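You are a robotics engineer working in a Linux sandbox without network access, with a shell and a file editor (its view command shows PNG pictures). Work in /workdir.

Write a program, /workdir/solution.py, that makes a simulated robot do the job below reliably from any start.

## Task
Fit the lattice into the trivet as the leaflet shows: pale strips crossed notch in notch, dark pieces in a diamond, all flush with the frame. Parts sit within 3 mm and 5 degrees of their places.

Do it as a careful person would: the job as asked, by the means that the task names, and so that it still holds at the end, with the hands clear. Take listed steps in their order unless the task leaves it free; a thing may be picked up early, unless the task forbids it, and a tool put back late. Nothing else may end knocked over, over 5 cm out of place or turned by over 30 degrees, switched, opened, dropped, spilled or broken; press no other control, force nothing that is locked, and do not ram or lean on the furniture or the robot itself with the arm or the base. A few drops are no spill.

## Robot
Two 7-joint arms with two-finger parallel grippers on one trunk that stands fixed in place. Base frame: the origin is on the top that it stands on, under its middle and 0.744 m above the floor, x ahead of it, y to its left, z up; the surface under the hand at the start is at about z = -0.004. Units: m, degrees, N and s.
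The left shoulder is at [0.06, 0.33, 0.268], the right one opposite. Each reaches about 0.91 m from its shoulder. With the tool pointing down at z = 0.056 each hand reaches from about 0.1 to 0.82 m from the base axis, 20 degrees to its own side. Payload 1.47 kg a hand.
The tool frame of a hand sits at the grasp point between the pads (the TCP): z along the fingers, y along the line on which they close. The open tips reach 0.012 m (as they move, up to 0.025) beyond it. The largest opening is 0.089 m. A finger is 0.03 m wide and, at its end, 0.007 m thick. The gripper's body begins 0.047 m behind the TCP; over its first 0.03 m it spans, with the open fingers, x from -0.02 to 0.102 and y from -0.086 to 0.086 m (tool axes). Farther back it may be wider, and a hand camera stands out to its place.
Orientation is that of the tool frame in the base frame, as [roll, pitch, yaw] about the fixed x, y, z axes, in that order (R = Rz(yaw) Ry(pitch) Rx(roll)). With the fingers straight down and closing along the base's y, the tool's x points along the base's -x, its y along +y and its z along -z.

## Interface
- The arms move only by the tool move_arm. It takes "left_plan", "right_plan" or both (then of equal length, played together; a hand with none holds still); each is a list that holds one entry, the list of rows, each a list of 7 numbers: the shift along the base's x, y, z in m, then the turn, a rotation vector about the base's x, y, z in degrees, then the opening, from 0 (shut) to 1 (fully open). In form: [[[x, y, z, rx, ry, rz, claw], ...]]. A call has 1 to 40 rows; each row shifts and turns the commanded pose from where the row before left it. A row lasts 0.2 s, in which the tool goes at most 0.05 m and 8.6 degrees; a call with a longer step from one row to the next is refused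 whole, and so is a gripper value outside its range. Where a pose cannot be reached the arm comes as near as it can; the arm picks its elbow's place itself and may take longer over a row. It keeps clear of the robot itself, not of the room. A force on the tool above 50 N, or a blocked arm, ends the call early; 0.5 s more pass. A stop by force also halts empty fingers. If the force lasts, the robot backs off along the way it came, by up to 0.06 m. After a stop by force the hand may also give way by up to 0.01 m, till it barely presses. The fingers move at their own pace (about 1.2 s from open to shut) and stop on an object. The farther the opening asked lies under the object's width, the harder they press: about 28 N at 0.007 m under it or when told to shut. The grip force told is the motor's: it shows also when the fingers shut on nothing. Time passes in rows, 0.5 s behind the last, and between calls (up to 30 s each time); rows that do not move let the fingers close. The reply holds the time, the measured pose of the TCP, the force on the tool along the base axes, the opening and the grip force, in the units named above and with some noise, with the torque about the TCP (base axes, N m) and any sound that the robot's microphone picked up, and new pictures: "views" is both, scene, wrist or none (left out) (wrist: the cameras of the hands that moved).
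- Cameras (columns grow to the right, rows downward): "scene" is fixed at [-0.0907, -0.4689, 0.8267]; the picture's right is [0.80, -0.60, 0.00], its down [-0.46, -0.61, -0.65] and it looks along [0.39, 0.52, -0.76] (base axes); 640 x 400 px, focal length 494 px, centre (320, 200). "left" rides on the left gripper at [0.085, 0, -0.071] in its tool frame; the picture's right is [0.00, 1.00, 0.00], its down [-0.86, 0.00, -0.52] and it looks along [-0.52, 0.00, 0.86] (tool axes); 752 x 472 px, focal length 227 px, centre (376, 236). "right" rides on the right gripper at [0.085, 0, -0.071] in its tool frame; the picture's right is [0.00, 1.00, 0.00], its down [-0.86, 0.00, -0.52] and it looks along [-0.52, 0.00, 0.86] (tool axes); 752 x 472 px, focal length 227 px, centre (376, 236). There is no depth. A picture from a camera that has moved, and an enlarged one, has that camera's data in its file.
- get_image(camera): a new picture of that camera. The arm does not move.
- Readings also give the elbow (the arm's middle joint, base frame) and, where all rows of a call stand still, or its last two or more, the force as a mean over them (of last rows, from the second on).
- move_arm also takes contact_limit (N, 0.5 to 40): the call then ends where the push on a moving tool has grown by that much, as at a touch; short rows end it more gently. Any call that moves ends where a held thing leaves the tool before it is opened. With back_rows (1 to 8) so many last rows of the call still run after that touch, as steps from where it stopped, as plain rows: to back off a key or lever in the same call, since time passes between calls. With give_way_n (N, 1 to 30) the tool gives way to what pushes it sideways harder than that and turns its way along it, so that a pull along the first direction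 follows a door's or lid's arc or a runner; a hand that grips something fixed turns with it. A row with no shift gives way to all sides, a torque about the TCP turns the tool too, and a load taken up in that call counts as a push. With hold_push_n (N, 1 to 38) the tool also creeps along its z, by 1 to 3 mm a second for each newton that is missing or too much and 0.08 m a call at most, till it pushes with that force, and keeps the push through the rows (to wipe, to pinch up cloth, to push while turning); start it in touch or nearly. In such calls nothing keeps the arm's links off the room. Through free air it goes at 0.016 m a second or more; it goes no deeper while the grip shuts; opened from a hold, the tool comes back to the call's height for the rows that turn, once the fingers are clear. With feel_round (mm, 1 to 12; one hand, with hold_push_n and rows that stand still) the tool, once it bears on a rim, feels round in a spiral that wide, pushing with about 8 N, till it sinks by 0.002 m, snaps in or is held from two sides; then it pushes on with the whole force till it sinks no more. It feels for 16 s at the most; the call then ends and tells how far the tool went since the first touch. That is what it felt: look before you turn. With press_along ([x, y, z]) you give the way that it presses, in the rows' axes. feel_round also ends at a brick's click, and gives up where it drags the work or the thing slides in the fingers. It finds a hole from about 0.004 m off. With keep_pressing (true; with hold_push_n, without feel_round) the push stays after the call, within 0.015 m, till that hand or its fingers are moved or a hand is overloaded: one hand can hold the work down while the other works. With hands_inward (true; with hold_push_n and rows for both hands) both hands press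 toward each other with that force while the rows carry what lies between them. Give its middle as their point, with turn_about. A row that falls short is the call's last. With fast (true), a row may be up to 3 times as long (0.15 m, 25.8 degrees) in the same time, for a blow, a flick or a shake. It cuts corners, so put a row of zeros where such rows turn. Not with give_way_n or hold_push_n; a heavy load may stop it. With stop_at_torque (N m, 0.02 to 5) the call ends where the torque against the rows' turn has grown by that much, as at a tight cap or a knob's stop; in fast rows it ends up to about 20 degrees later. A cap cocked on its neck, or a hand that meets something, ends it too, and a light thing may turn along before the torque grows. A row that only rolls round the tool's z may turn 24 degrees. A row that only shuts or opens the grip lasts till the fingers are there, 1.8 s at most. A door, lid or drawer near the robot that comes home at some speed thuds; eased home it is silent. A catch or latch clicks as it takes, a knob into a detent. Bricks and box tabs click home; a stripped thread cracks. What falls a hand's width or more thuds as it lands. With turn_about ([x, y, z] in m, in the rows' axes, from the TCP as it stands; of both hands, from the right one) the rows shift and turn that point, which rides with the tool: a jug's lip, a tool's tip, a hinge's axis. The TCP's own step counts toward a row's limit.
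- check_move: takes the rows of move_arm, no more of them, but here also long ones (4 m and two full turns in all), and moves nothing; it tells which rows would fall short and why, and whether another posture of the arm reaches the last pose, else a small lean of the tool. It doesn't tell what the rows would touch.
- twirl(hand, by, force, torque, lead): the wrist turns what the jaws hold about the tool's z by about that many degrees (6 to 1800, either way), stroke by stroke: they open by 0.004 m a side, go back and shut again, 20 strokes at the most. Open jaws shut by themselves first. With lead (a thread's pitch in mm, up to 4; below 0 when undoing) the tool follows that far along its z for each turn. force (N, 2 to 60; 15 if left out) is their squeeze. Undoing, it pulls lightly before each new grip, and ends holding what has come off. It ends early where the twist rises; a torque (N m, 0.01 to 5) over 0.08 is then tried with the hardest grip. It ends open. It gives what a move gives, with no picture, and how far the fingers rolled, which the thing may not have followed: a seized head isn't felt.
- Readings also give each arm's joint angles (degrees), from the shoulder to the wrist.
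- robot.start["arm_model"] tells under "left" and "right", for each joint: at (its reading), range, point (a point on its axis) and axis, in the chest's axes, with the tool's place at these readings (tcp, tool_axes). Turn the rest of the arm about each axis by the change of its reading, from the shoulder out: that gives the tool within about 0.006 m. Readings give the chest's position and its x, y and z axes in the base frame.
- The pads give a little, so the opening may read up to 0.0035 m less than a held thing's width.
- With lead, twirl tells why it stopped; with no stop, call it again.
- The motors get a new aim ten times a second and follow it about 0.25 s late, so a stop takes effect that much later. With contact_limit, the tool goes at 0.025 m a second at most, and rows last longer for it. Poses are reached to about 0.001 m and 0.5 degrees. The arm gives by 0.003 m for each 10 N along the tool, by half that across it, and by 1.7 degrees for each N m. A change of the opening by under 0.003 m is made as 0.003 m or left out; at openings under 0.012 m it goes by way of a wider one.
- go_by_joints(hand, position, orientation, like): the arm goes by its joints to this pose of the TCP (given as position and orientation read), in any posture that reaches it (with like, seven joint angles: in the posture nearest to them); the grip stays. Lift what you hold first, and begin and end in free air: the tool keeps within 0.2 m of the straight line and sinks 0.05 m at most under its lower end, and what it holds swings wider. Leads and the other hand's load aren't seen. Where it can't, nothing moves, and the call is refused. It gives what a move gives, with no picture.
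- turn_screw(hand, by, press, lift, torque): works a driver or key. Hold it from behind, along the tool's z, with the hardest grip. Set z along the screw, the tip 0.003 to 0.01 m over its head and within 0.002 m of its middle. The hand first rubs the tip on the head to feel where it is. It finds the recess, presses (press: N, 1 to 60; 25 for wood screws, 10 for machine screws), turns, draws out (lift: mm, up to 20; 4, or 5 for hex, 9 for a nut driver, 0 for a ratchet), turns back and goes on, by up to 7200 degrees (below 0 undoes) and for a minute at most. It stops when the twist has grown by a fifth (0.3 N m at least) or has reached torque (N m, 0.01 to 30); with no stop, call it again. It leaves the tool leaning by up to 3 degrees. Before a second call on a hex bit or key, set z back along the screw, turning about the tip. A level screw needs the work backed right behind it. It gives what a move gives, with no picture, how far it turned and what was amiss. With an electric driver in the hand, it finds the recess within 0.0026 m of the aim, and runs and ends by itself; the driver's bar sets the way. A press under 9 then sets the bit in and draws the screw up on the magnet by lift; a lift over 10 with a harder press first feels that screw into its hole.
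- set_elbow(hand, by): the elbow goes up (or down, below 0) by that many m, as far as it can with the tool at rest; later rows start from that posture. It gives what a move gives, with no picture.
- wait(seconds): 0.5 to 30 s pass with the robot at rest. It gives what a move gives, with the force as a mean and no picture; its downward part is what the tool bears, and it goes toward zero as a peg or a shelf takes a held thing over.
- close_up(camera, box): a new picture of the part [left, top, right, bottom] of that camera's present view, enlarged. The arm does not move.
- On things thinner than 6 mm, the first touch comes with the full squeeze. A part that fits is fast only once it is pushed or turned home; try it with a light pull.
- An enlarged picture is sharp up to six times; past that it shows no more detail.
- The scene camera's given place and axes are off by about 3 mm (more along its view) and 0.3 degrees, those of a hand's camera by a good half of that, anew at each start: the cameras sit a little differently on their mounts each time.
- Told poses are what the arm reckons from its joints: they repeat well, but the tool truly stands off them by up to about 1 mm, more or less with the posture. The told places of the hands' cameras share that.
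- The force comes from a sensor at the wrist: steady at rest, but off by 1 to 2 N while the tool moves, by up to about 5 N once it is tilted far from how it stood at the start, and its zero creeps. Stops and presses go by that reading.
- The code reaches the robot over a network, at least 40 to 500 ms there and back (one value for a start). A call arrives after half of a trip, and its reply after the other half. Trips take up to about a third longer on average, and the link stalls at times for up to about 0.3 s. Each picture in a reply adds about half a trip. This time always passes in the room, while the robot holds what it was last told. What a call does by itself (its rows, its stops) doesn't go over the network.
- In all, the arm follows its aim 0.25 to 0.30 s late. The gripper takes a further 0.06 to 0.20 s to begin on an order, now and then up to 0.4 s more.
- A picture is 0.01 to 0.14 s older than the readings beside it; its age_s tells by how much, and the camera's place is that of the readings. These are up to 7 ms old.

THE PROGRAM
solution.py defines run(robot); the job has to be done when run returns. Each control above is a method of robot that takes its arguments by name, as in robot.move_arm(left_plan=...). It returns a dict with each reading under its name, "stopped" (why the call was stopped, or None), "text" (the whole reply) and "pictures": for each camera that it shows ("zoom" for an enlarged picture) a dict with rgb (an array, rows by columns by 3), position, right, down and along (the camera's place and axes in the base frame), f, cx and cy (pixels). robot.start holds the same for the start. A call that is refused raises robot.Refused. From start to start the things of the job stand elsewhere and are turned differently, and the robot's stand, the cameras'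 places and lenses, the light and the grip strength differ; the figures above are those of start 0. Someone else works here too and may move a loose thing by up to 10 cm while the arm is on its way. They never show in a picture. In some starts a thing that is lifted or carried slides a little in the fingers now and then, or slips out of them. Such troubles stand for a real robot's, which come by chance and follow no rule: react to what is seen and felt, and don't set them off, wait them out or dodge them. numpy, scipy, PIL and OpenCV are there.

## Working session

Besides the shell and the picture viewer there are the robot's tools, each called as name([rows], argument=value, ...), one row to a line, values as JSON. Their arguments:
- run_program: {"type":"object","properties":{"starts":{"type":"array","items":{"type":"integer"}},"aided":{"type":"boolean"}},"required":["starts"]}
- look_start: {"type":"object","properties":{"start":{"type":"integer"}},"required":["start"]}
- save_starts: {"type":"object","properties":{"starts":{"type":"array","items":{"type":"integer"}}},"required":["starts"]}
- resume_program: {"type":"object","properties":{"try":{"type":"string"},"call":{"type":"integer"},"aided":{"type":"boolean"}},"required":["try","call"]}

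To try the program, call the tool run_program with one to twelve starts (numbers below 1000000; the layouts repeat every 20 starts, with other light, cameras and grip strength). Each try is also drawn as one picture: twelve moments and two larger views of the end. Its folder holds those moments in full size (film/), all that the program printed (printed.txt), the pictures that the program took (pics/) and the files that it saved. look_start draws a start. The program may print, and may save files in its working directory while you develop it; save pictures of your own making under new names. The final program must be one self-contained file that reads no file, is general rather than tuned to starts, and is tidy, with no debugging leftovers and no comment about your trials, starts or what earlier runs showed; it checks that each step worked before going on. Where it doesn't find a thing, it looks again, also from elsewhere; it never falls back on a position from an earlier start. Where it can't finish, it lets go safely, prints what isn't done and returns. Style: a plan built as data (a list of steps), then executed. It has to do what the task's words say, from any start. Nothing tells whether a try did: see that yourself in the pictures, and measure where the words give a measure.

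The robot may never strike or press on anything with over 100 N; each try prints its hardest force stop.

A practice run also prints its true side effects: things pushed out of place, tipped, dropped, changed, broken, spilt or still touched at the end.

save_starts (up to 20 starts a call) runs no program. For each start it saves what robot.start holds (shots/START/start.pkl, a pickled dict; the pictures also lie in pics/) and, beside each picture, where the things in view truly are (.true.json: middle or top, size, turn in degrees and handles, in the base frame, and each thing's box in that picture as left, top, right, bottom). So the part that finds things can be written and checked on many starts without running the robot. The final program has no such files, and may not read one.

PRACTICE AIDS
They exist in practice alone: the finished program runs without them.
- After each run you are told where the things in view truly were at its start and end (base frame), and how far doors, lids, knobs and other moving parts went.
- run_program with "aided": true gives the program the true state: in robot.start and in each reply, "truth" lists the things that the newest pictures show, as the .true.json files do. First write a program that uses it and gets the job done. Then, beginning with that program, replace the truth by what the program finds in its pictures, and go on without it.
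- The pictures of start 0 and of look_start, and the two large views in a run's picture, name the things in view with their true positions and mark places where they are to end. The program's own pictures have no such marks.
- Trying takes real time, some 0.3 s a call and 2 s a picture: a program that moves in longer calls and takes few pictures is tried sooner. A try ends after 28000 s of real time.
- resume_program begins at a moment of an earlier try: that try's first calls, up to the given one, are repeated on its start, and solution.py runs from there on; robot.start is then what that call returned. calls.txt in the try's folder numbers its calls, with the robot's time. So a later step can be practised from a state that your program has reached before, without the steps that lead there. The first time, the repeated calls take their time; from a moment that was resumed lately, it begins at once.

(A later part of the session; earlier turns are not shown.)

```bash
cd /workdir && wc -l src/*.py dev/*.py && cat src/a_head.py src/b_geometry.py
```

```text
    52 src/a_head.py
   216 src/b_geometry.py
   195 src/c_vision.py
   181 src/c_world.py
   146 src/d_hand.py
   377 src/e_job.py
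    58 src/zdev.py
    63 dev/ba.py
     6 dev/brief.py
     7 dev/build.py
     9 dev/calls.py
    26 dev/cases.py
    36 dev/lib0.py
     9 dev/mont.py
    23 dev/replay.py
  1167 dev/sol.py
    18 dev/t_parts.py
     7 dev/truth.py
  2596 total
"""Fits the lattice into the trivet.

Each hand first calibrates its camera on the frame. A part is then found by fitting its
model to pictures, gripped, measured in the fingers, lined up with the frame as the same
camera sees it, and lowered under a force limit. The parts go in in the leaflet's order.
"""

import functools
import itertools
import math
from dataclasses import dataclass

import cv2
import numpy as np
from scipy.spatial import ConvexHull
from scipy.spatial.transform import Rotation

MM = 0.001

# The kit's proportions in mm. Its actual size is measured on the frame.
PITCH = 48.0
THICK = 6.0
HEIGHT = 19.3
STRIP_LENGTH = 195.2
PIECE_LENGTH = 59.0
NOTCH = 6.7
SLOT = (4.75, 6.4)
FRAME_OUTER = 110.35
FRAME_INNER = 93.15
FRAME_HEIGHT = 24.0
BLOCK_HEIGHT = 11.0
BOARD_HALF = (163.0, 421.0)

# The gripper, in m and tool axes.
MAX_OPENING = 0.089
TIP = 0.0246
FINGER_HALF_WIDTH = 0.015
FINGER_THICK = 0.0066
KNUCKLE_THICK = 0.0135
KNUCKLE_ABOVE_TIP = 0.012
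CAMERA_AXES = np.array([[0, -0.8558, -0.5173], [1, 0, 0], [0, -0.5173, 0.8558]])
SHOULDER = (0.06, 0.33)
INNER_REACH = 0.205
WRIST_TO_TIP = 0.27

UP = np.array([0.0, 0.0, 1.0])
DOWNWARD = np.diag([-1.0, 1.0, -1.0])


class Failed(Exception):
    """A step did not work out."""


# ---------------------------------------------------------------- poses and shapes

def turn(vector):
    """The rotation matrix of a rotation vector in degrees."""
    return Rotation.from_rotvec(vector, degrees=True).as_matrix()


def turn_of(matrix):
    return Rotation.from_matrix(matrix).as_rotvec(degrees=True)


def pose(axes=np.eye(3), origin=(0, 0, 0)):
    result = np.eye(4)
    result[:3, :3] = axes
    result[:3, 3] = origin
    return result


def shift(x=0.0, y=0.0, z=0.0):
    return pose(origin=(x, y, z))


def spin(x=0.0, y=0.0, z=0.0):
    return pose(turn([x, y, z]))


def nudge(step):
    """The pose of three shifts in mm and three turns in degrees."""
    return pose(turn(step[3:6]), np.asarray(step[:3]) * MM)


def step_of(transform):
    return np.concatenate([transform[:3, 3] / MM, turn_of(transform[:3, :3])])


def carry(transform, points):
    return np.asarray(points) @ transform[:3, :3].T + transform[:3, 3]


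def between(a, b):
    """Pose b in the axes of pose a."""
    return np.linalg.inv(a) @ b


def heading(transform):
    return math.degrees(math.atan2(transform[1, 0], transform[0, 0]))


def lean_and_yaw(axes):
    """Splits a tool's turn from pointing down into a yaw and then a lean."""
    back = -axes[:, 2]
    axis = np.cross(UP, back)
    size = np.linalg.norm(axis)
    lean = axis * math.degrees(math.atan2(size, back[2])) / max(size, 1e-9)
    return lean, heading(turn(-lean) @ axes @ DOWNWARD)


def pointing_down(origin, yaw):
    return pose(turn(UP * yaw) @ DOWNWARD, origin)


def about(point, vector):
    """A turn by a rotation vector about a point."""
    return shift(*point) @ spin(*vector) @ shift(*-np.asarray(point))


def in_jaws(held):
    """A part's pose in the tool's axes once the jaws have squared and centred it."""
    across = held[:3, np.abs(held[1, :3]).argmax()]
    across = across * np.sign(across[1])
    squared = about((0, 0, TIP - 0.004), np.degrees(np.cross(across, [0, 1, 0]))) @ held
    return shift(y=-squared[1, 3]) @ squared


def box(xs, ys, zs):
    return np.array(list(itertools.product(xs, ys, zs)), float)


def edge_samples(a, b):
    """Points along an edge, more densely on a short one."""
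    count = math.ceil(2 * math.sqrt(np.linalg.norm(b - a) / MM))
    return a + np.outer((np.arange(count) + 0.5) / count, b - a)


def planes_of(lump):
    return np.unique(ConvexHull(lump).equations.round(7), axis=0)


class Solid:
    """A union of convex lumps, with points on its edges and the faces that meet there."""

    def __init__(self, lumps):
        self.lumps = lumps
        hulls = [ConvexHull(lump) for lump in lumps]
        self.planes = [planes_of(lump) for lump in lumps]
        rows = []
        for index, hull in enumerate(hulls):
            for face, neighbours in enumerate(hull.neighbors):
                for other in neighbours[neighbours > face]:
                    normals = hull.equations[[face, other], :3]
                    if normals[0] @ normals[1] > 0.999:
                        continue
                    a, b = hull.points[np.intersect1d(hull.simplices[face], hull.simplices[other])]
                    along = (b - a) / np.linalg.norm(b - a)
                    rows += [(p, along, *normals) for p in edge_samples(a, b) if not self.holds(p, index)]
        self.points, self.along, self.face_a, self.face_b = np.array(rows).transpose(1, 0, 2)

    def holds(self, point, but):
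        return any((planes[:, :3] @ point + planes[:, 3]).max() < 1e-5
                   for index, planes in enumerate(self.planes) if index != but)

    def hides(self, points, eye):
        """Which of the points lie behind the solid, seen from the eye."""
        hidden = np.zeros(len(points), bool)
        for planes in self.planes:
            start = points @ planes[:, :3].T + planes[:, 3] + 0.1 * MM
            rate = (eye - points) @ planes[:, :3].T
            cut = -start / np.where(np.abs(rate) < 1e-12, 1e-12, rate)
            enters = np.where(rate < 0, cut, 0).max(1)
            leaves = np.where(rate >= 0, cut, 1).min(1)
            hidden |= enters < leaves
        return hidden

    def edges(self, eye, outline_only):
        """The visible edge points, the edges' directions, and the way out of the solid."""
        sight = eye - self.points
        front_a = (sight * self.face_a).sum(1) > 0
        front_b = (sight * self.face_b).sum(1) > 0
        keep = front_a ^ front_b if outline_only else front_a | front_b
        points, along, sight = self.points[keep], self.along[keep], sight[keep]
        outward = np.cross(along, sight)
        outward *= np.sign((outward * (self.face_a + self.face_b)[keep]).sum(1, keepdims=True))
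        outward /= np.linalg.norm(outward, axis=1, keepdims=True) + 1e-12
        keep = ~self.hides(points + outward * 0.3 * MM - sight if outline_only else points, eye)
        return points[keep], along[keep], outward[keep]


class Rim:
    """The outline of the frame's top face, with its slots."""

    def __init__(self, unit):
        depth, width = SLOT
        path = [(FRAME_INNER, FRAME_INNER)]
        for middle in (PITCH, 0, -PITCH):
            path += [(FRAME_INNER, middle + width / 2), (FRAME_INNER + depth, middle + width / 2),
                     (FRAME_INNER + depth, middle - width / 2), (FRAME_INNER, middle - width / 2)]
        path.append((FRAME_INNER, -FRAME_INNER))
        sides = [((FRAME_OUTER, -FRAME_OUTER), (FRAME_OUTER, FRAME_OUTER)), *zip(path, path[1:])]
        rows = []
        for quarter, side in itertools.product(range(4), sides):
            a, b = (turn(UP * 90 * quarter) @ [*end, 0] * unit for end in side)
            along = (b - a) / np.linalg.norm(b - a)
            rows += [(p, along, np.cross(along, UP)) for p in edge_samples(a, b)]
        self.samples = tuple(np.array(rows).transpose(1, 0, 2))

    def edges(self, eye, outline_only):
        return self.samples


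def chamfered_bar(x0, x1, z0, z1, end=1.0, side=0.6, rise=1.0):
    half = THICK / 2
    return np.vstack([box((x0, x1), (-half, half), (z0 + rise, z1 - rise)),
                      box((x0 + end, x1 - end), (side - half, half - side), (z0, z1))])


def strip_solid(unit):
    """A strip along x with its notches toward +z."""
    cuts = [middle + sign * NOTCH / 2 for middle in (-PITCH, 0, PITCH) for sign in (-1, 1)]
    ends = [-STRIP_LENGTH / 2, *cuts, STRIP_LENGTH / 2]
    teeth = [chamfered_bar(a, b, -HEIGHT / 2, HEIGHT / 2) for a, b in zip(ends[::2], ends[1::2])]
    bridges = [chamfered_bar(a - 2, b + 2, -HEIGHT / 2, 0) for a, b in zip(cuts[::2], cuts[1::2])]
    return Solid([lump * unit for lump in teeth + bridges])


def piece_solid(unit, inset=1.0, rise=1.6):
    """A pointed piece along x, standing on edge."""
    corners = []
    for less, z in ((0, HEIGHT / 2 - rise), (inset, HEIGHT / 2)):
        tip, half = PIECE_LENGTH / 2 - less * math.sqrt(2), THICK / 2 - less
        corners += [box((-tip, tip), (0,), (-z, z)), box((half - tip, tip - half), (-half, half), (-z, z))]
    return Solid([np.vstack(corners) * unit])


def frame_points(unit):
    """Points on top of the frame's walls and of the blocks that hold its corners."""
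    wall = box(np.linspace(FRAME_INNER, FRAME_OUTER, 5), np.linspace(-FRAME_OUTER, FRAME_OUTER, 60), (0,))
    corner = np.linspace(FRAME_OUTER - 32, FRAME_OUTER + 18, 12)
    block = box(corner, corner, (BLOCK_HEIGHT - FRAME_HEIGHT,))
    side = np.vstack([wall, block[block.max(1) > FRAME_OUTER]]) * unit
    return np.vstack([side @ turn(UP * 90 * quarter) for quarter in range(4)])


def gripper_lumps(opening):
    """Rough convex lumps of the gripper in tool axes."""
    half, xs = opening / 2, (-FINGER_HALF_WIDTH, FINGER_HALF_WIDTH)
    lumps = [box((-0.02, 0.021), (-0.086, 0.086), (-0.06, -0.046))]
    for side in (-1, 1):
        lumps += [box(xs, (side * half, side * (half + FINGER_THICK)), (-0.02, TIP)),
                  box(xs, (side * half, side * (half + KNUCKLE_THICK)), (-0.02, TIP - KNUCKLE_ABOVE_TIP)),
                  np.vstack([box(xs, (side * half, side * (half + 0.021)), (-0.008,)),
                             box(xs, (side * half, side * 0.065), (-0.047,))])]
    return lumps



@functools.cache
def gripper_planes(opening):
    return [planes_of(lump) for lump in gripper_lumps(opening)]


def clearance(tool, opening, points):
    """About how far the nearest of the points stays from the gripper."""
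    local = carry(np.linalg.inv(tool), points)
    local = local[np.abs(local).max(1) < 0.1]
    return min((local @ planes[:, :3].T + planes[:, 3]).max(1).min(initial=1.0) for planes in gripper_planes(opening))
```

```bash
cd /workdir && cat src/c_vision.py
```

```text
# ---------------------------------------------------------------- pictures

BRIGHTER = np.array([0.5, 0.7, 0.0])
WARMER = np.array([0.9, 0.0, -1.15])


def warmth(colours):
    return (colours[..., 0] - colours[..., 2]) / (colours[..., 0] + colours[..., 2] + 10)


def camera_axes(picture):
    told = np.column_stack([picture[name] for name in ("right", "down", "along")])
    return Rotation.from_matrix(told).as_matrix()


class View:
    """A picture of a hand's camera, with the pose that the tool had."""

    def __init__(self, picture, hand):
        axes = camera_axes(picture) @ CAMERA_AXES.T
        self.tool = pose(axes, picture["position"] - axes @ hand.told_camera)
        self.hand = hand
        self.focal = picture["f"]
        self.centre = np.array([picture["cx"], picture["cy"]])
        self.rgb = cv2.GaussianBlur(picture["rgb"].astype(np.float32), (0, 0), 0.8)
        self.free = np.ones(self.rgb.shape[:2], np.uint8)
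        for lump in gripper_lumps(hand.width):
            local = carry(np.linalg.inv(hand.mount), lump)
            corners = self.pixels(local).clip(-2e4, 2e4).astype(np.int32)
            cv2.fillConvexPoly(self.free, cv2.convexHull(corners), 0)

    @property
    def camera(self):
        return self.tool @ self.hand.mount

    def pixels(self, local):
        return local[..., :2] / np.maximum(local[..., 2:], 0.005) * self.focal + self.centre

    def project(self, points):
        return self.pixels(carry(np.linalg.inv(self.camera), points))

    def colours(self, pixels):
        where = (pixels - 0.5).astype(np.float32)
        return cv2.remap(self.rgb, where, None, cv2.INTER_LINEAR, borderMode=cv2.BORDER_REPLICATE)

    def shows(self, pixels):
        """Which pixels lie in the picture and beside the gripper."""
        size = np.array(self.free.shape[::-1])
        index = pixels.clip(0, size - 1).astype(int)
        inside = ((pixels > 2) & (pixels < size - 2)).all(-1)
        return inside & (self.free[index[..., 1], index[..., 0]] > 0)


@dataclass
class Fit:
    """Fitted parameters, with the model's edge points in view and which of them matched."""
    step: np.ndarray
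    points: np.ndarray
    matched: np.ndarray

    @property
    def support(self):
        return self.matched.sum() / max(len(self.matched), 25)

    def support_at_ends(self, half_length):
        """The support at the worse of a bar's ends; an end out of sight counts as fair."""
        ends = [self.matched[side * self.points[:, 0] > half_length - 4 * MM] for side in (-1, 1)]
        return min((end.sum() + 2.4) / (len(end) + 4) for end in ends)


def visible_edges(view, shape, placed, contrast, hidden):
    """A shape's edge points in a view, with their pixels, outward normals there and depths."""
    eye = np.linalg.inv(placed)[:3, 3]
    points, along, outward = shape.edges(eye, contrast is not None)
    local = carry(placed, points)
    pixels = view.pixels(local)
    tangent = view.pixels(carry(placed, points + along * 1e-4)) - pixels
    normal = tangent[:, ::-1] * [1, -1] / (np.linalg.norm(tangent, axis=1, keepdims=True) + 1e-12)
    away = view.pixels(carry(placed, points + outward * 1e-4)) - pixels
    normal *= np.where((normal * away).sum(1, keepdims=True) < 0, -1, 1)
    keep = view.shows(pixels)
    if hidden is not None:
        keep[keep] = ~hidden(carry(view.camera, local[keep]), view.camera[:3, 3])
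    return points[keep], pixels[keep], normal[keep], local[keep, 2]


def match_edges(view, shape, placed, reach, contrast, hidden):
    """Looks across each model edge for an edge in the picture.

    Returns the model points, the normals of the planes of sight through the edges that
    were found, and which points found one. With a contrast, only a change of colour
    in that sense counts.
    """
    points, pixels, normal, depth = visible_edges(view, shape, placed, contrast, hidden)
    if len(points) == 0:
        return points, points, np.zeros(0, bool)
    span = np.maximum(reach * view.focal / depth, 2.0)[:, None]
    limit = math.ceil(span.max()) + 1
    steps = np.arange(-limit, limit + 0.1, 0.5)
    profiles = view.colours(pixels[:, None] + normal[:, None] * steps[:, None])
    change = (profiles[:, :-4] - profiles[:, 4:]) / (profiles.mean((1, 2), keepdims=True) + 40)
    strength = np.linalg.norm(change, axis=2) if contrast is None else change @ contrast
    left, middle, right = strength[:, :-2], strength[:, 1:-1], strength[:, 2:]
    steps = steps[3:-3]
    peaks = (middle >= left) & (middle > right) & (middle > 0.035) & (np.abs(steps) <= span)
    merit = np.where(peaks, np.sqrt(np.abs(middle)) * np.exp(-(steps / span) ** 2), 0)
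    pick = np.arange(len(points)), merit.argmax(1)
    bend = np.minimum(left[pick] - 2 * middle[pick] + right[pick], -1e-6)
    offset = steps[pick[1]] + (0.25 * (left[pick] - right[pick]) / bend).clip(-0.25, 0.25)
    found = pixels + normal * offset[:, None] - view.centre
    planes = np.column_stack([normal, -(normal * found).sum(1) / view.focal])
    return points, planes / np.linalg.norm(planes, axis=1, keepdims=True), merit[pick] > 0


def align(views, shape, place, spread, reaches, contrast=None, hidden=None, start=None):
    """Fits parameters so that the shape's edges fall on those of the views.

    place(step, view) is the shape's pose in that view's camera. The parameters are
    expected within their spread of zero, and edges are sought within each reach (mm) in turn.
    """
    spread = np.maximum(spread, 1e-4)
    step = np.zeros(len(spread)) if start is None else np.array(start, float)
    for reach in reaches:
        matches = [match_edges(view, shape, place(step, view), reach * MM, contrast, hidden) for view in views]

        def misses(trial):
            return np.concatenate([(carry(place(trial, view), points[found]) * planes[found]).sum(1)
                                   for view, (points, planes, found) in zip(views, matches)]) / MM

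        noise = max(reach / 3, 0.2)
        slopes = np.column_stack([(misses(step + 0.01 * e) - misses(step)) / 0.01 for e in np.eye(len(step))])
        for _ in range(4):
            miss = misses(step)
            weighted = slopes.T / (noise ** 2 + miss ** 2) / 2
            step = step - np.linalg.solve(weighted @ slopes + np.diag(spread ** -2),
                                          weighted @ miss + step / spread ** 2)
    matched = np.concatenate([found for _, _, found in matches])
    matched[matched] = np.abs(misses(step)) < 0.6 * reaches[-1]
    return Fit(step, np.vstack([points for points, _, _ in matches]), matched)


def locate(views, shape, guess, spread, reaches, contrast=None, hidden=None, slack=0.0):
    """Refines a shape's pose in the base frame; each camera may be off sideways by the slack (mm)."""
    offsets = {view: 6 + 2 * index for index, view in enumerate(views)} if slack else {}

    def place(step, view):
        offset = step[offsets[view]:][:2] if slack else (0, 0)
        return between(view.camera, shift(offset[0] * MM, offset[1] * MM) @ guess @ nudge(step))

    fit = align(views, shape, place, [*spread, *[slack] * 2 * len(offsets)], reaches, contrast, hidden)
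    return guess @ nudge(fit.step), fit


class Grid:
    """Square cells on a level plane, onto which views are laid."""

    def __init__(self, origin, half, cell):
        self.origin, self.cell = origin, cell
        self.xs, self.ys = (np.arange(-size, size, cell) for size in half)

    def points(self, z=0.0):
        xs, ys = np.meshgrid(self.xs, self.ys, indexing="ij")
        return carry(self.origin, np.stack([xs, ys, np.full_like(xs, z)], -1))

    def pose_at(self, index, yaw, z=0.0):
        return self.origin @ shift(self.xs[index[0]], self.ys[index[1]], z) @ spin(z=yaw)

    def ruler(self, radius, yaw):
        """Distances along and across a direction for a square patch of cells."""
        count = math.ceil(radius / self.cell)
        xs, ys = np.mgrid[-count:count + 1, -count:count + 1] * self.cell
        cos, sin = math.cos(math.radians(yaw)), math.sin(math.radians(yaw))
        return np.abs(xs * cos + ys * sin), np.abs(ys * cos - xs * sin)


def correlate(image, weights):
    return cv2.filter2D(image.astype(np.float32), -1, weights.astype(np.float32), borderType=cv2.BORDER_CONSTANT)


def spot_frame(view):
    """A first guess of the frame: a wooden square with blue all round it."""
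    grid = Grid(shift(0.38, 0, FRAME_HEIGHT * MM), (0.33, 0.45), 0.003)
    pixels = view.project(grid.points())
    wood = ((warmth(view.colours(pixels)) - 0.05) / 0.15).clip(0, 1)
    wood = np.where(view.shows(pixels), wood, 0.5)
    best = (-np.inf, None)
    for yaw in range(-45, 45, 3):
        ring = np.maximum(*grid.ruler(0.21, yaw)) / (FRAME_OUTER * MM)
        inside, around = (ring > 0.7) & (ring < 1), (ring > 1) & (ring < 1.3)
        score = correlate(wood, inside / inside.sum() - around / around.sum())
        index = np.unravel_index(score.argmax(), score.shape)
        best = max(best, (score[index], grid.pose_at(index, yaw)), key=lambda entry: entry[0])
    return best[1]
```

```bash
cd /workdir && cat src/c_world.py src/d_hand.py
```

```text
# ---------------------------------------------------------------- the kit and its loose parts

PALE = 1.1


@dataclass(eq=False)
class Part:
    """A strip or a piece; its pose is in the frame's axes."""
    kind: str
    place: np.ndarray
    support: float = 1.0

    @property
    def upright(self):
        return abs(self.place[2, 2]) > 0.8


class Kit:
    """The models of the kit's parts at the size that was measured."""

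    def __init__(self, unit):
        self.unit = unit
        self.rim = Rim(unit)
        self.walls = frame_points(unit)
        self.solid = {"strip": strip_solid(unit), "piece": piece_solid(unit)}
        self.half_length = {"strip": STRIP_LENGTH / 2 * unit, "piece": PIECE_LENGTH / 2 * unit}
        self.half_height = HEIGHT / 2 * unit
        self.half_thick = THICK / 2 * unit
        self.board = -FRAME_HEIGHT * unit

    def before_board(self, points, eye):
        """Which points (in the frame's axes) are seen against the bare board."""
        flat = points.reshape(-1, 3)
        rays = flat - eye

        def landing(z):
            return np.abs(eye + rays * ((z - eye[2]) / rays[:, 2:]))[:, :2] / self.unit

        clear = (landing(self.board) < np.array(BOARD_HALF) - 2).all(1)
        for z in np.linspace(self.board, 0, 4):
            clear &= landing(z).max(1) > FRAME_OUTER + 1.5
        return clear.reshape(points.shape[:-1])

    def spine(self, part):
        half = self.half_length[part.kind] - self.half_thick
        return carry(part.place, np.outer(np.linspace(-half, half, round(half / MM)), [1, 0, 0]))

    def overlaps(self, part, others):
        """Whether a part claims the same room as one of the others."""
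        for other in others:
            inside = np.abs(carry(np.linalg.inv(other.place), self.spine(part)))
            room = np.array([self.half_length[other.kind], self.half_thick, self.half_height]) + 3 * MM
            if (inside < room).all(1).mean() > 0.3:
                return True
        return False


def off_board(kit, frame):
    """A test for points of the base frame that an eye does not see against the bare board."""
    to_frame = np.linalg.inv(frame)
    return lambda points, eye: ~kit.before_board(carry(to_frame, points), carry(to_frame, eye))


def wood_on_board(kit, frame, views, grid, height):
    """Per cell, whether all views that could see the board through it see wood instead."""
    points = grid.points(kit.board + height)
    wood = np.full(points.shape[:2], np.nan)
    for view in views:
        pixels = view.project(carry(frame, points))
        usable = view.shows(pixels) & kit.before_board(points, between(frame, view.camera)[:3, 3])
        if usable.sum() > 500:
            warm = warmth(view.colours(pixels))
            share = ((warm - np.percentile(warm[usable], 35) - 0.07) / 0.12).clip(0, 1)
            wood = np.fmin(wood, np.where(usable, share, np.nan))
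    return wood


def bar_peaks(grid, wood, half_length, half_width):
    """Scores, cells and directions at which a bar of that size stands out, best first."""
    known, wood = np.isfinite(wood), np.nan_to_num(wood)
    best, best_yaw = np.zeros(wood.shape), np.zeros(wood.shape)
    for yaw in np.arange(0, 180, 0.15 / half_length):
        along, across = grid.ruler(half_length + 0.015, yaw)
        core = (along < half_length - 2 * MM) & (across < half_width - MM)
        sides = (along < half_length) & (np.abs(across - half_width - 4.5 * MM) < 2 * MM)
        ends = (np.abs(along - half_length - 5 * MM) < 3 * MM) & (across < half_width)
        filled = correlate(wood, core / core.sum()) / correlate(known, core / core.sum()).clip(0.6)
        score = filled - correlate(wood, 0.55 * sides / sides.sum() + 0.25 * ends / ends.sum())
        best_yaw[score > best] = yaw
        best = np.maximum(best, score)
    peaks = map(tuple, np.argwhere((best > 0.45) & (best >= cv2.dilate(best, np.ones((7, 7))))))
    return sorted(((best[index], index, best_yaw[index]) for index in peaks), reverse=True)


def outline_fit(kit, frame, views, part, reaches, slack=0.0):
    """The part after fitting its outline against the board."""
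    spread = [3, 3, 0.2, 0.1, 0.5, 4] if part.upright else [3, 1, 3, 1, 4, 2]
    found, fit = locate(views, kit.solid[part.kind], frame @ part.place, spread, reaches,
                        WARMER, off_board(kit, frame), slack)
    support = min(fit.support, fit.support_at_ends(kit.half_length[part.kind]) + 0.15)
    return Part(part.kind, between(frame, found), support)


def best_views(views, points, count=3):
    """The views that show most of the points, from nearest by."""
    def merit(view):
        return view.shows(view.project(points)).mean() / np.linalg.norm(points.mean(0) - view.camera[:3, 3])

    return sorted(views, key=merit, reverse=True)[:count]


def paleness(kit, frame, views, part):
    """How bright the part's top is against the board."""
    top = kit.spine(part) + UP * (kit.half_height if part.upright else kit.half_thick)
    ratios = []
    for view in views:
        pixels = view.project(carry(frame, top))
        sample = view.rgb[::8, ::8]
        board = sample[warmth(sample) < 0]
        if len(board) > 50:
            ratios += list(view.colours(pixels[None])[0, view.shows(pixels), 1] / np.percentile(board[:, 1], 75))
    return np.median(ratios) if ratios else np.nan


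def with_notches_right(kit, frame, views, strip):
    """The strip's pose, turned over if its notches are on the other edge."""
    def gaps(side):
        points = box((-PITCH, 0, PITCH), (0,), (side * (HEIGHT / 2 - 1.5),))[:, None] + box((0, -9, 9), (0,), (0,))
        changes = []
        for view in views:
            pixels = view.project(carry(frame @ strip.place, points * kit.unit))
            colours = view.colours(pixels)
            change = np.linalg.norm(colours[:, 1:] - colours[:, :1], axis=2).min(1) / colours[:, 1:].mean((1, 2))
            changes += list(change[view.shows(pixels).all(1)])
        return np.median(changes) if changes else 0.0

    if strip.upright:
        top = np.sign(strip.place[2, 2])
        right = (gaps(top) > 0.15) == (top > 0)
    else:
        right = gaps(1) > gaps(-1)
    return strip if right else Part("strip", strip.place @ spin(x=180), strip.support)


def parts_on_board(kit, frame, views, middle, half):
    """The strips and pieces that the views show on the board, within a rectangle."""
    grid = Grid(shift(*middle), half, 1.5 * MM)
    stances = [(kit.half_thick, kit.half_height, np.eye(4)), (kit.half_height, kit.half_thick, spin(x=90))]
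    woods = [wood_on_board(kit, frame, views, grid, 1.6 * half_height) for _, half_height, _ in stances]
    parts = []
    for kind in ("strip", "piece"):
        candidates = []
        for wood, (half_width, half_height, stance) in zip(woods, stances):
            for score, index, yaw in bar_peaks(grid, wood, kit.half_length[kind], half_width)[:30]:
                part = Part(kind, grid.pose_at(index, yaw, kit.board + half_height + MM) @ stance)
                sure = parts + [other for _, other in candidates if other.support > 0.85]
                near = best_views(views, carry(frame, kit.spine(part)))
                if kit.overlaps(part, sure) or (paleness(kit, frame, near, part) > PALE) != (kind == "strip"):
                    continue
                if kind == "strip":
                    part = with_notches_right(kit, frame, near, outline_fit(kit, frame, near, part, (5, 4, 3), 0.7))
                part = outline_fit(kit, frame, near, part, (5, 4, 3, 2, 2), 0.7)
                candidates.append((part.support + score / 2, part))
        for _, part in sorted(candidates, key=lambda candidate: -candidate[0]):
            if part.support > 0.65 and not kit.overlaps(part, parts):
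                parts.append(part)
    return parts


def held_pose(kit, view, kind, held):
    """The pose of a held part in the tool's axes, from its outline against the board."""
    hand, pinch = view.hand, shift(z=TIP - 0.004)

    def moved(step):
        return pinch @ nudge(step) @ between(pinch, held)

    fit = align([view], kit.solid[kind], lambda step, _: between(hand.mount, moved(step)),
                [2, 0.4, 2, 0, 0.1, 0.3], (3, 2, 1.5, 1, 0.7), WARMER, off_board(kit, hand.frame))
    print('held', fit.step.round(2), round(fit.support, 2), round(fit.support_at_ends(kit.half_length[kind]), 2), len(fit.matched))
    return moved(fit.step)

# ---------------------------------------------------------------- a hand

class Dropped(Failed):
    """The part has left the fingers."""


class Hand:
    """One arm with its gripper and camera. It keeps the pose that was last commanded."""

    def __init__(self, robot, side):
        self.robot, self.side = robot, side
        self.sign = 1 if side == "left" else -1
        self.readings = robot.start
        self.aim = self.measured
        self.opening = self.width
        self.loaded = False
        picture = robot.start["pictures"][side]
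        axes = camera_axes(picture) @ CAMERA_AXES.T
        self.told_camera = axes.T @ (picture["position"] - self.aim[:3, 3])
        self.mount = pose(CAMERA_AXES, self.told_camera)
        self.frame = None

    def reading(self, name):
        return np.array(self.readings[f"{self.side}_{name}"], float)

    @property
    def measured(self):
        axes = Rotation.from_euler("xyz", self.reading("orientation"), degrees=True).as_matrix()
        return pose(axes, self.reading("position"))

    @property
    def width(self):
        return float(self.reading("grip_width"))

    def wrist_angle(self, tool):
        """Roughly the last joint's angle at a pose; at +-180 the camera faces the shoulder."""
        x, y, _ = self.from_shoulder(tool[:3, 3])
        return self.sign * (lean_and_yaw(tool[:3, :3])[1] - math.degrees(math.atan2(y, x))) % 360 - 180

    def from_shoulder(self, point):
        """The level way from the arm's own base to a point."""
        return np.array([point[0] - SHOULDER[0], point[1] - self.sign * SHOULDER[1], 0])

    def strain(self, tool):
        """A cost that rises as the wrist nears its limit or the camera nears the arm's own base."""
        wrist = abs(self.wrist_angle(tool))
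        gap = np.linalg.norm(self.from_shoulder(carry(tool, (0.1, 0, -0.08))))
        return wrist / 200 + max(0, wrist - 140) + max(0, 0.16 - gap) / MM

    def within_reach(self, tool):
        """The pose, leaned outward about the fingertips where the elbow could not fold far enough."""
        way = self.from_shoulder(tool[:3, 3])
        lean = math.degrees(max(0, INNER_REACH - np.linalg.norm(way)) / WRIST_TO_TIP)
        return about(carry(tool, (0, 0, TIP)), np.cross(UP, way) / np.linalg.norm(way) * lean) @ tool

    def yaw_change(self, goal):
        """The turn about the vertical toward a pose, taken the way that the wrist can go."""
        change = lean_and_yaw(goal[:3, :3])[1] - lean_and_yaw(self.aim[:3, :3])[1]
        if np.linalg.norm(turn_of(between(self.aim, goal)[:3, :3])) < 20:
            return (change + 180) % 360 - 180
        wanted = self.sign * (self.wrist_angle(goal) - self.reading("joint angles")[6])
        return change + 360 * round((wanted - change) / 360)

    def play(self, rows, **limits):
        """Sends rows; returns whether all of them ran."""
        for first in range(0, len(rows), 40):
            plan = [[*map(float, row), self.opening / MAX_OPENING] for row in rows[first:first + 40]]
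            self.readings = self.robot.move_arm(**{f"{self.side}_plan": [plan]}, **limits)
            stopped = self.readings["stopped"]
            if stopped:
                self.aim = self.measured
            if self.loaded and self.width < THICK * MM / 2:
                self.loaded = False
                raise Dropped("the part slipped out of the fingers")
            if stopped:
                return False
        return True

    def glide(self, goal, pace=0.035, **limits):
        """Moves on a straight line, by at most pace a row; returns whether it arrived."""
        lean, yaw = lean_and_yaw(self.aim[:3, :3])
        tilt, swing = lean_and_yaw(goal[:3, :3])[0] - lean, self.yaw_change(goal)
        way = goal[:3, 3] - self.aim[:3, 3]
        count = math.ceil(max(np.linalg.norm(way) / pace, (abs(swing) + np.linalg.norm(tilt)) / 8, 1))
        shares = np.linspace(0, 1, count + 1)
        if count > 3 and not limits:
            shares = np.interp(np.arange(count + 3), [0, 1, 2, count, count + 1, count + 2],
                               np.array([0, 0.3, 1, count - 1, count - 0.3, count]) / count)
        axes = [turn(lean + tilt * s) @ turn(UP * (yaw + swing * s)) @ DOWNWARD for s in shares]
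        rows = [[*way * share, *turn_of(b @ a.T)] for share, a, b in zip(np.diff(shares), axes, axes[1:])]
        start, self.aim = self.aim, goal.copy()
        arrived = self.play(rows, **limits)
        if not arrived and "as much as was asked" in self.readings["stopped"]:
            share = (self.measured - start)[:3, 3] @ way / (way @ way)
            self.aim = pose(goal[:3, :3], start[:3, 3] + way * share)
        return arrived

    def error(self, goal):
        """How far the measured pose is from a goal, in m and degrees."""
        off = between(goal, self.measured)
        return np.linalg.norm(off[:3, 3]), np.linalg.norm(turn_of(off[:3, :3]))

    def go(self, goal, pace=0.035):
        """Moves through free air and makes sure of having arrived."""
        for _ in range(2):
            self.glide(goal, pace)
            distance, angle = self.error(goal)
            if distance < 2.5 * MM and angle < 1.5:
                self.aim = goal @ nudge(step_of(between(goal, self.measured)) / 5)
                return
            self.aim = self.measured
            if self.readings["stopped"]:
                break
        raise Failed(f"the {self.side} hand did not get where it should")

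    def feel(self, goal, force, pace=0.002):
        """Moves slowly till it meets that force; returns whether the way was free."""
        free = self.glide(goal, pace, contact_limit=force)
        if free and "out of reach" in self.readings["text"]:
            self.aim = self.measured
            raise Failed(f"the {self.side} hand does not reach that far")
        return free

    def set_opening(self, opening):
        self.opening = opening
        self.play([[0] * 6])

    def rest(self):
        """Takes fresh readings at a standstill."""
        self.play([[0] * 6] * 2)

    def view(self, middle=(376, 236), zoom=1.0):
        half = np.array([376, 236]) / zoom
        middle = np.clip(middle, half, [752, 472] - half)
        corners = [float(value) for value in (*(middle - half), *(middle + half))]
        return View(self.robot.close_up(camera=self.side, box=corners)["pictures"]["zoom"], self)

    def view_of(self, points, margin=10):
        """The closest picture that holds these points of the base frame."""
        local = carry(np.linalg.inv(self.measured @ self.mount), points)
        lens = self.robot.start["pictures"][self.side]
        pixels = local[:, :2] / np.maximum(local[:, 2:], 0.01) * lens["f"] + [lens["cx"], lens["cy"]]
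        low, high = pixels.min(0).clip(0) - margin, pixels.max(0).clip(None, [752, 472]) + margin
        return self.view((low + high) / 2, float(np.clip(([752, 472] / (high - low)).min(), 1.05, 6)))
```

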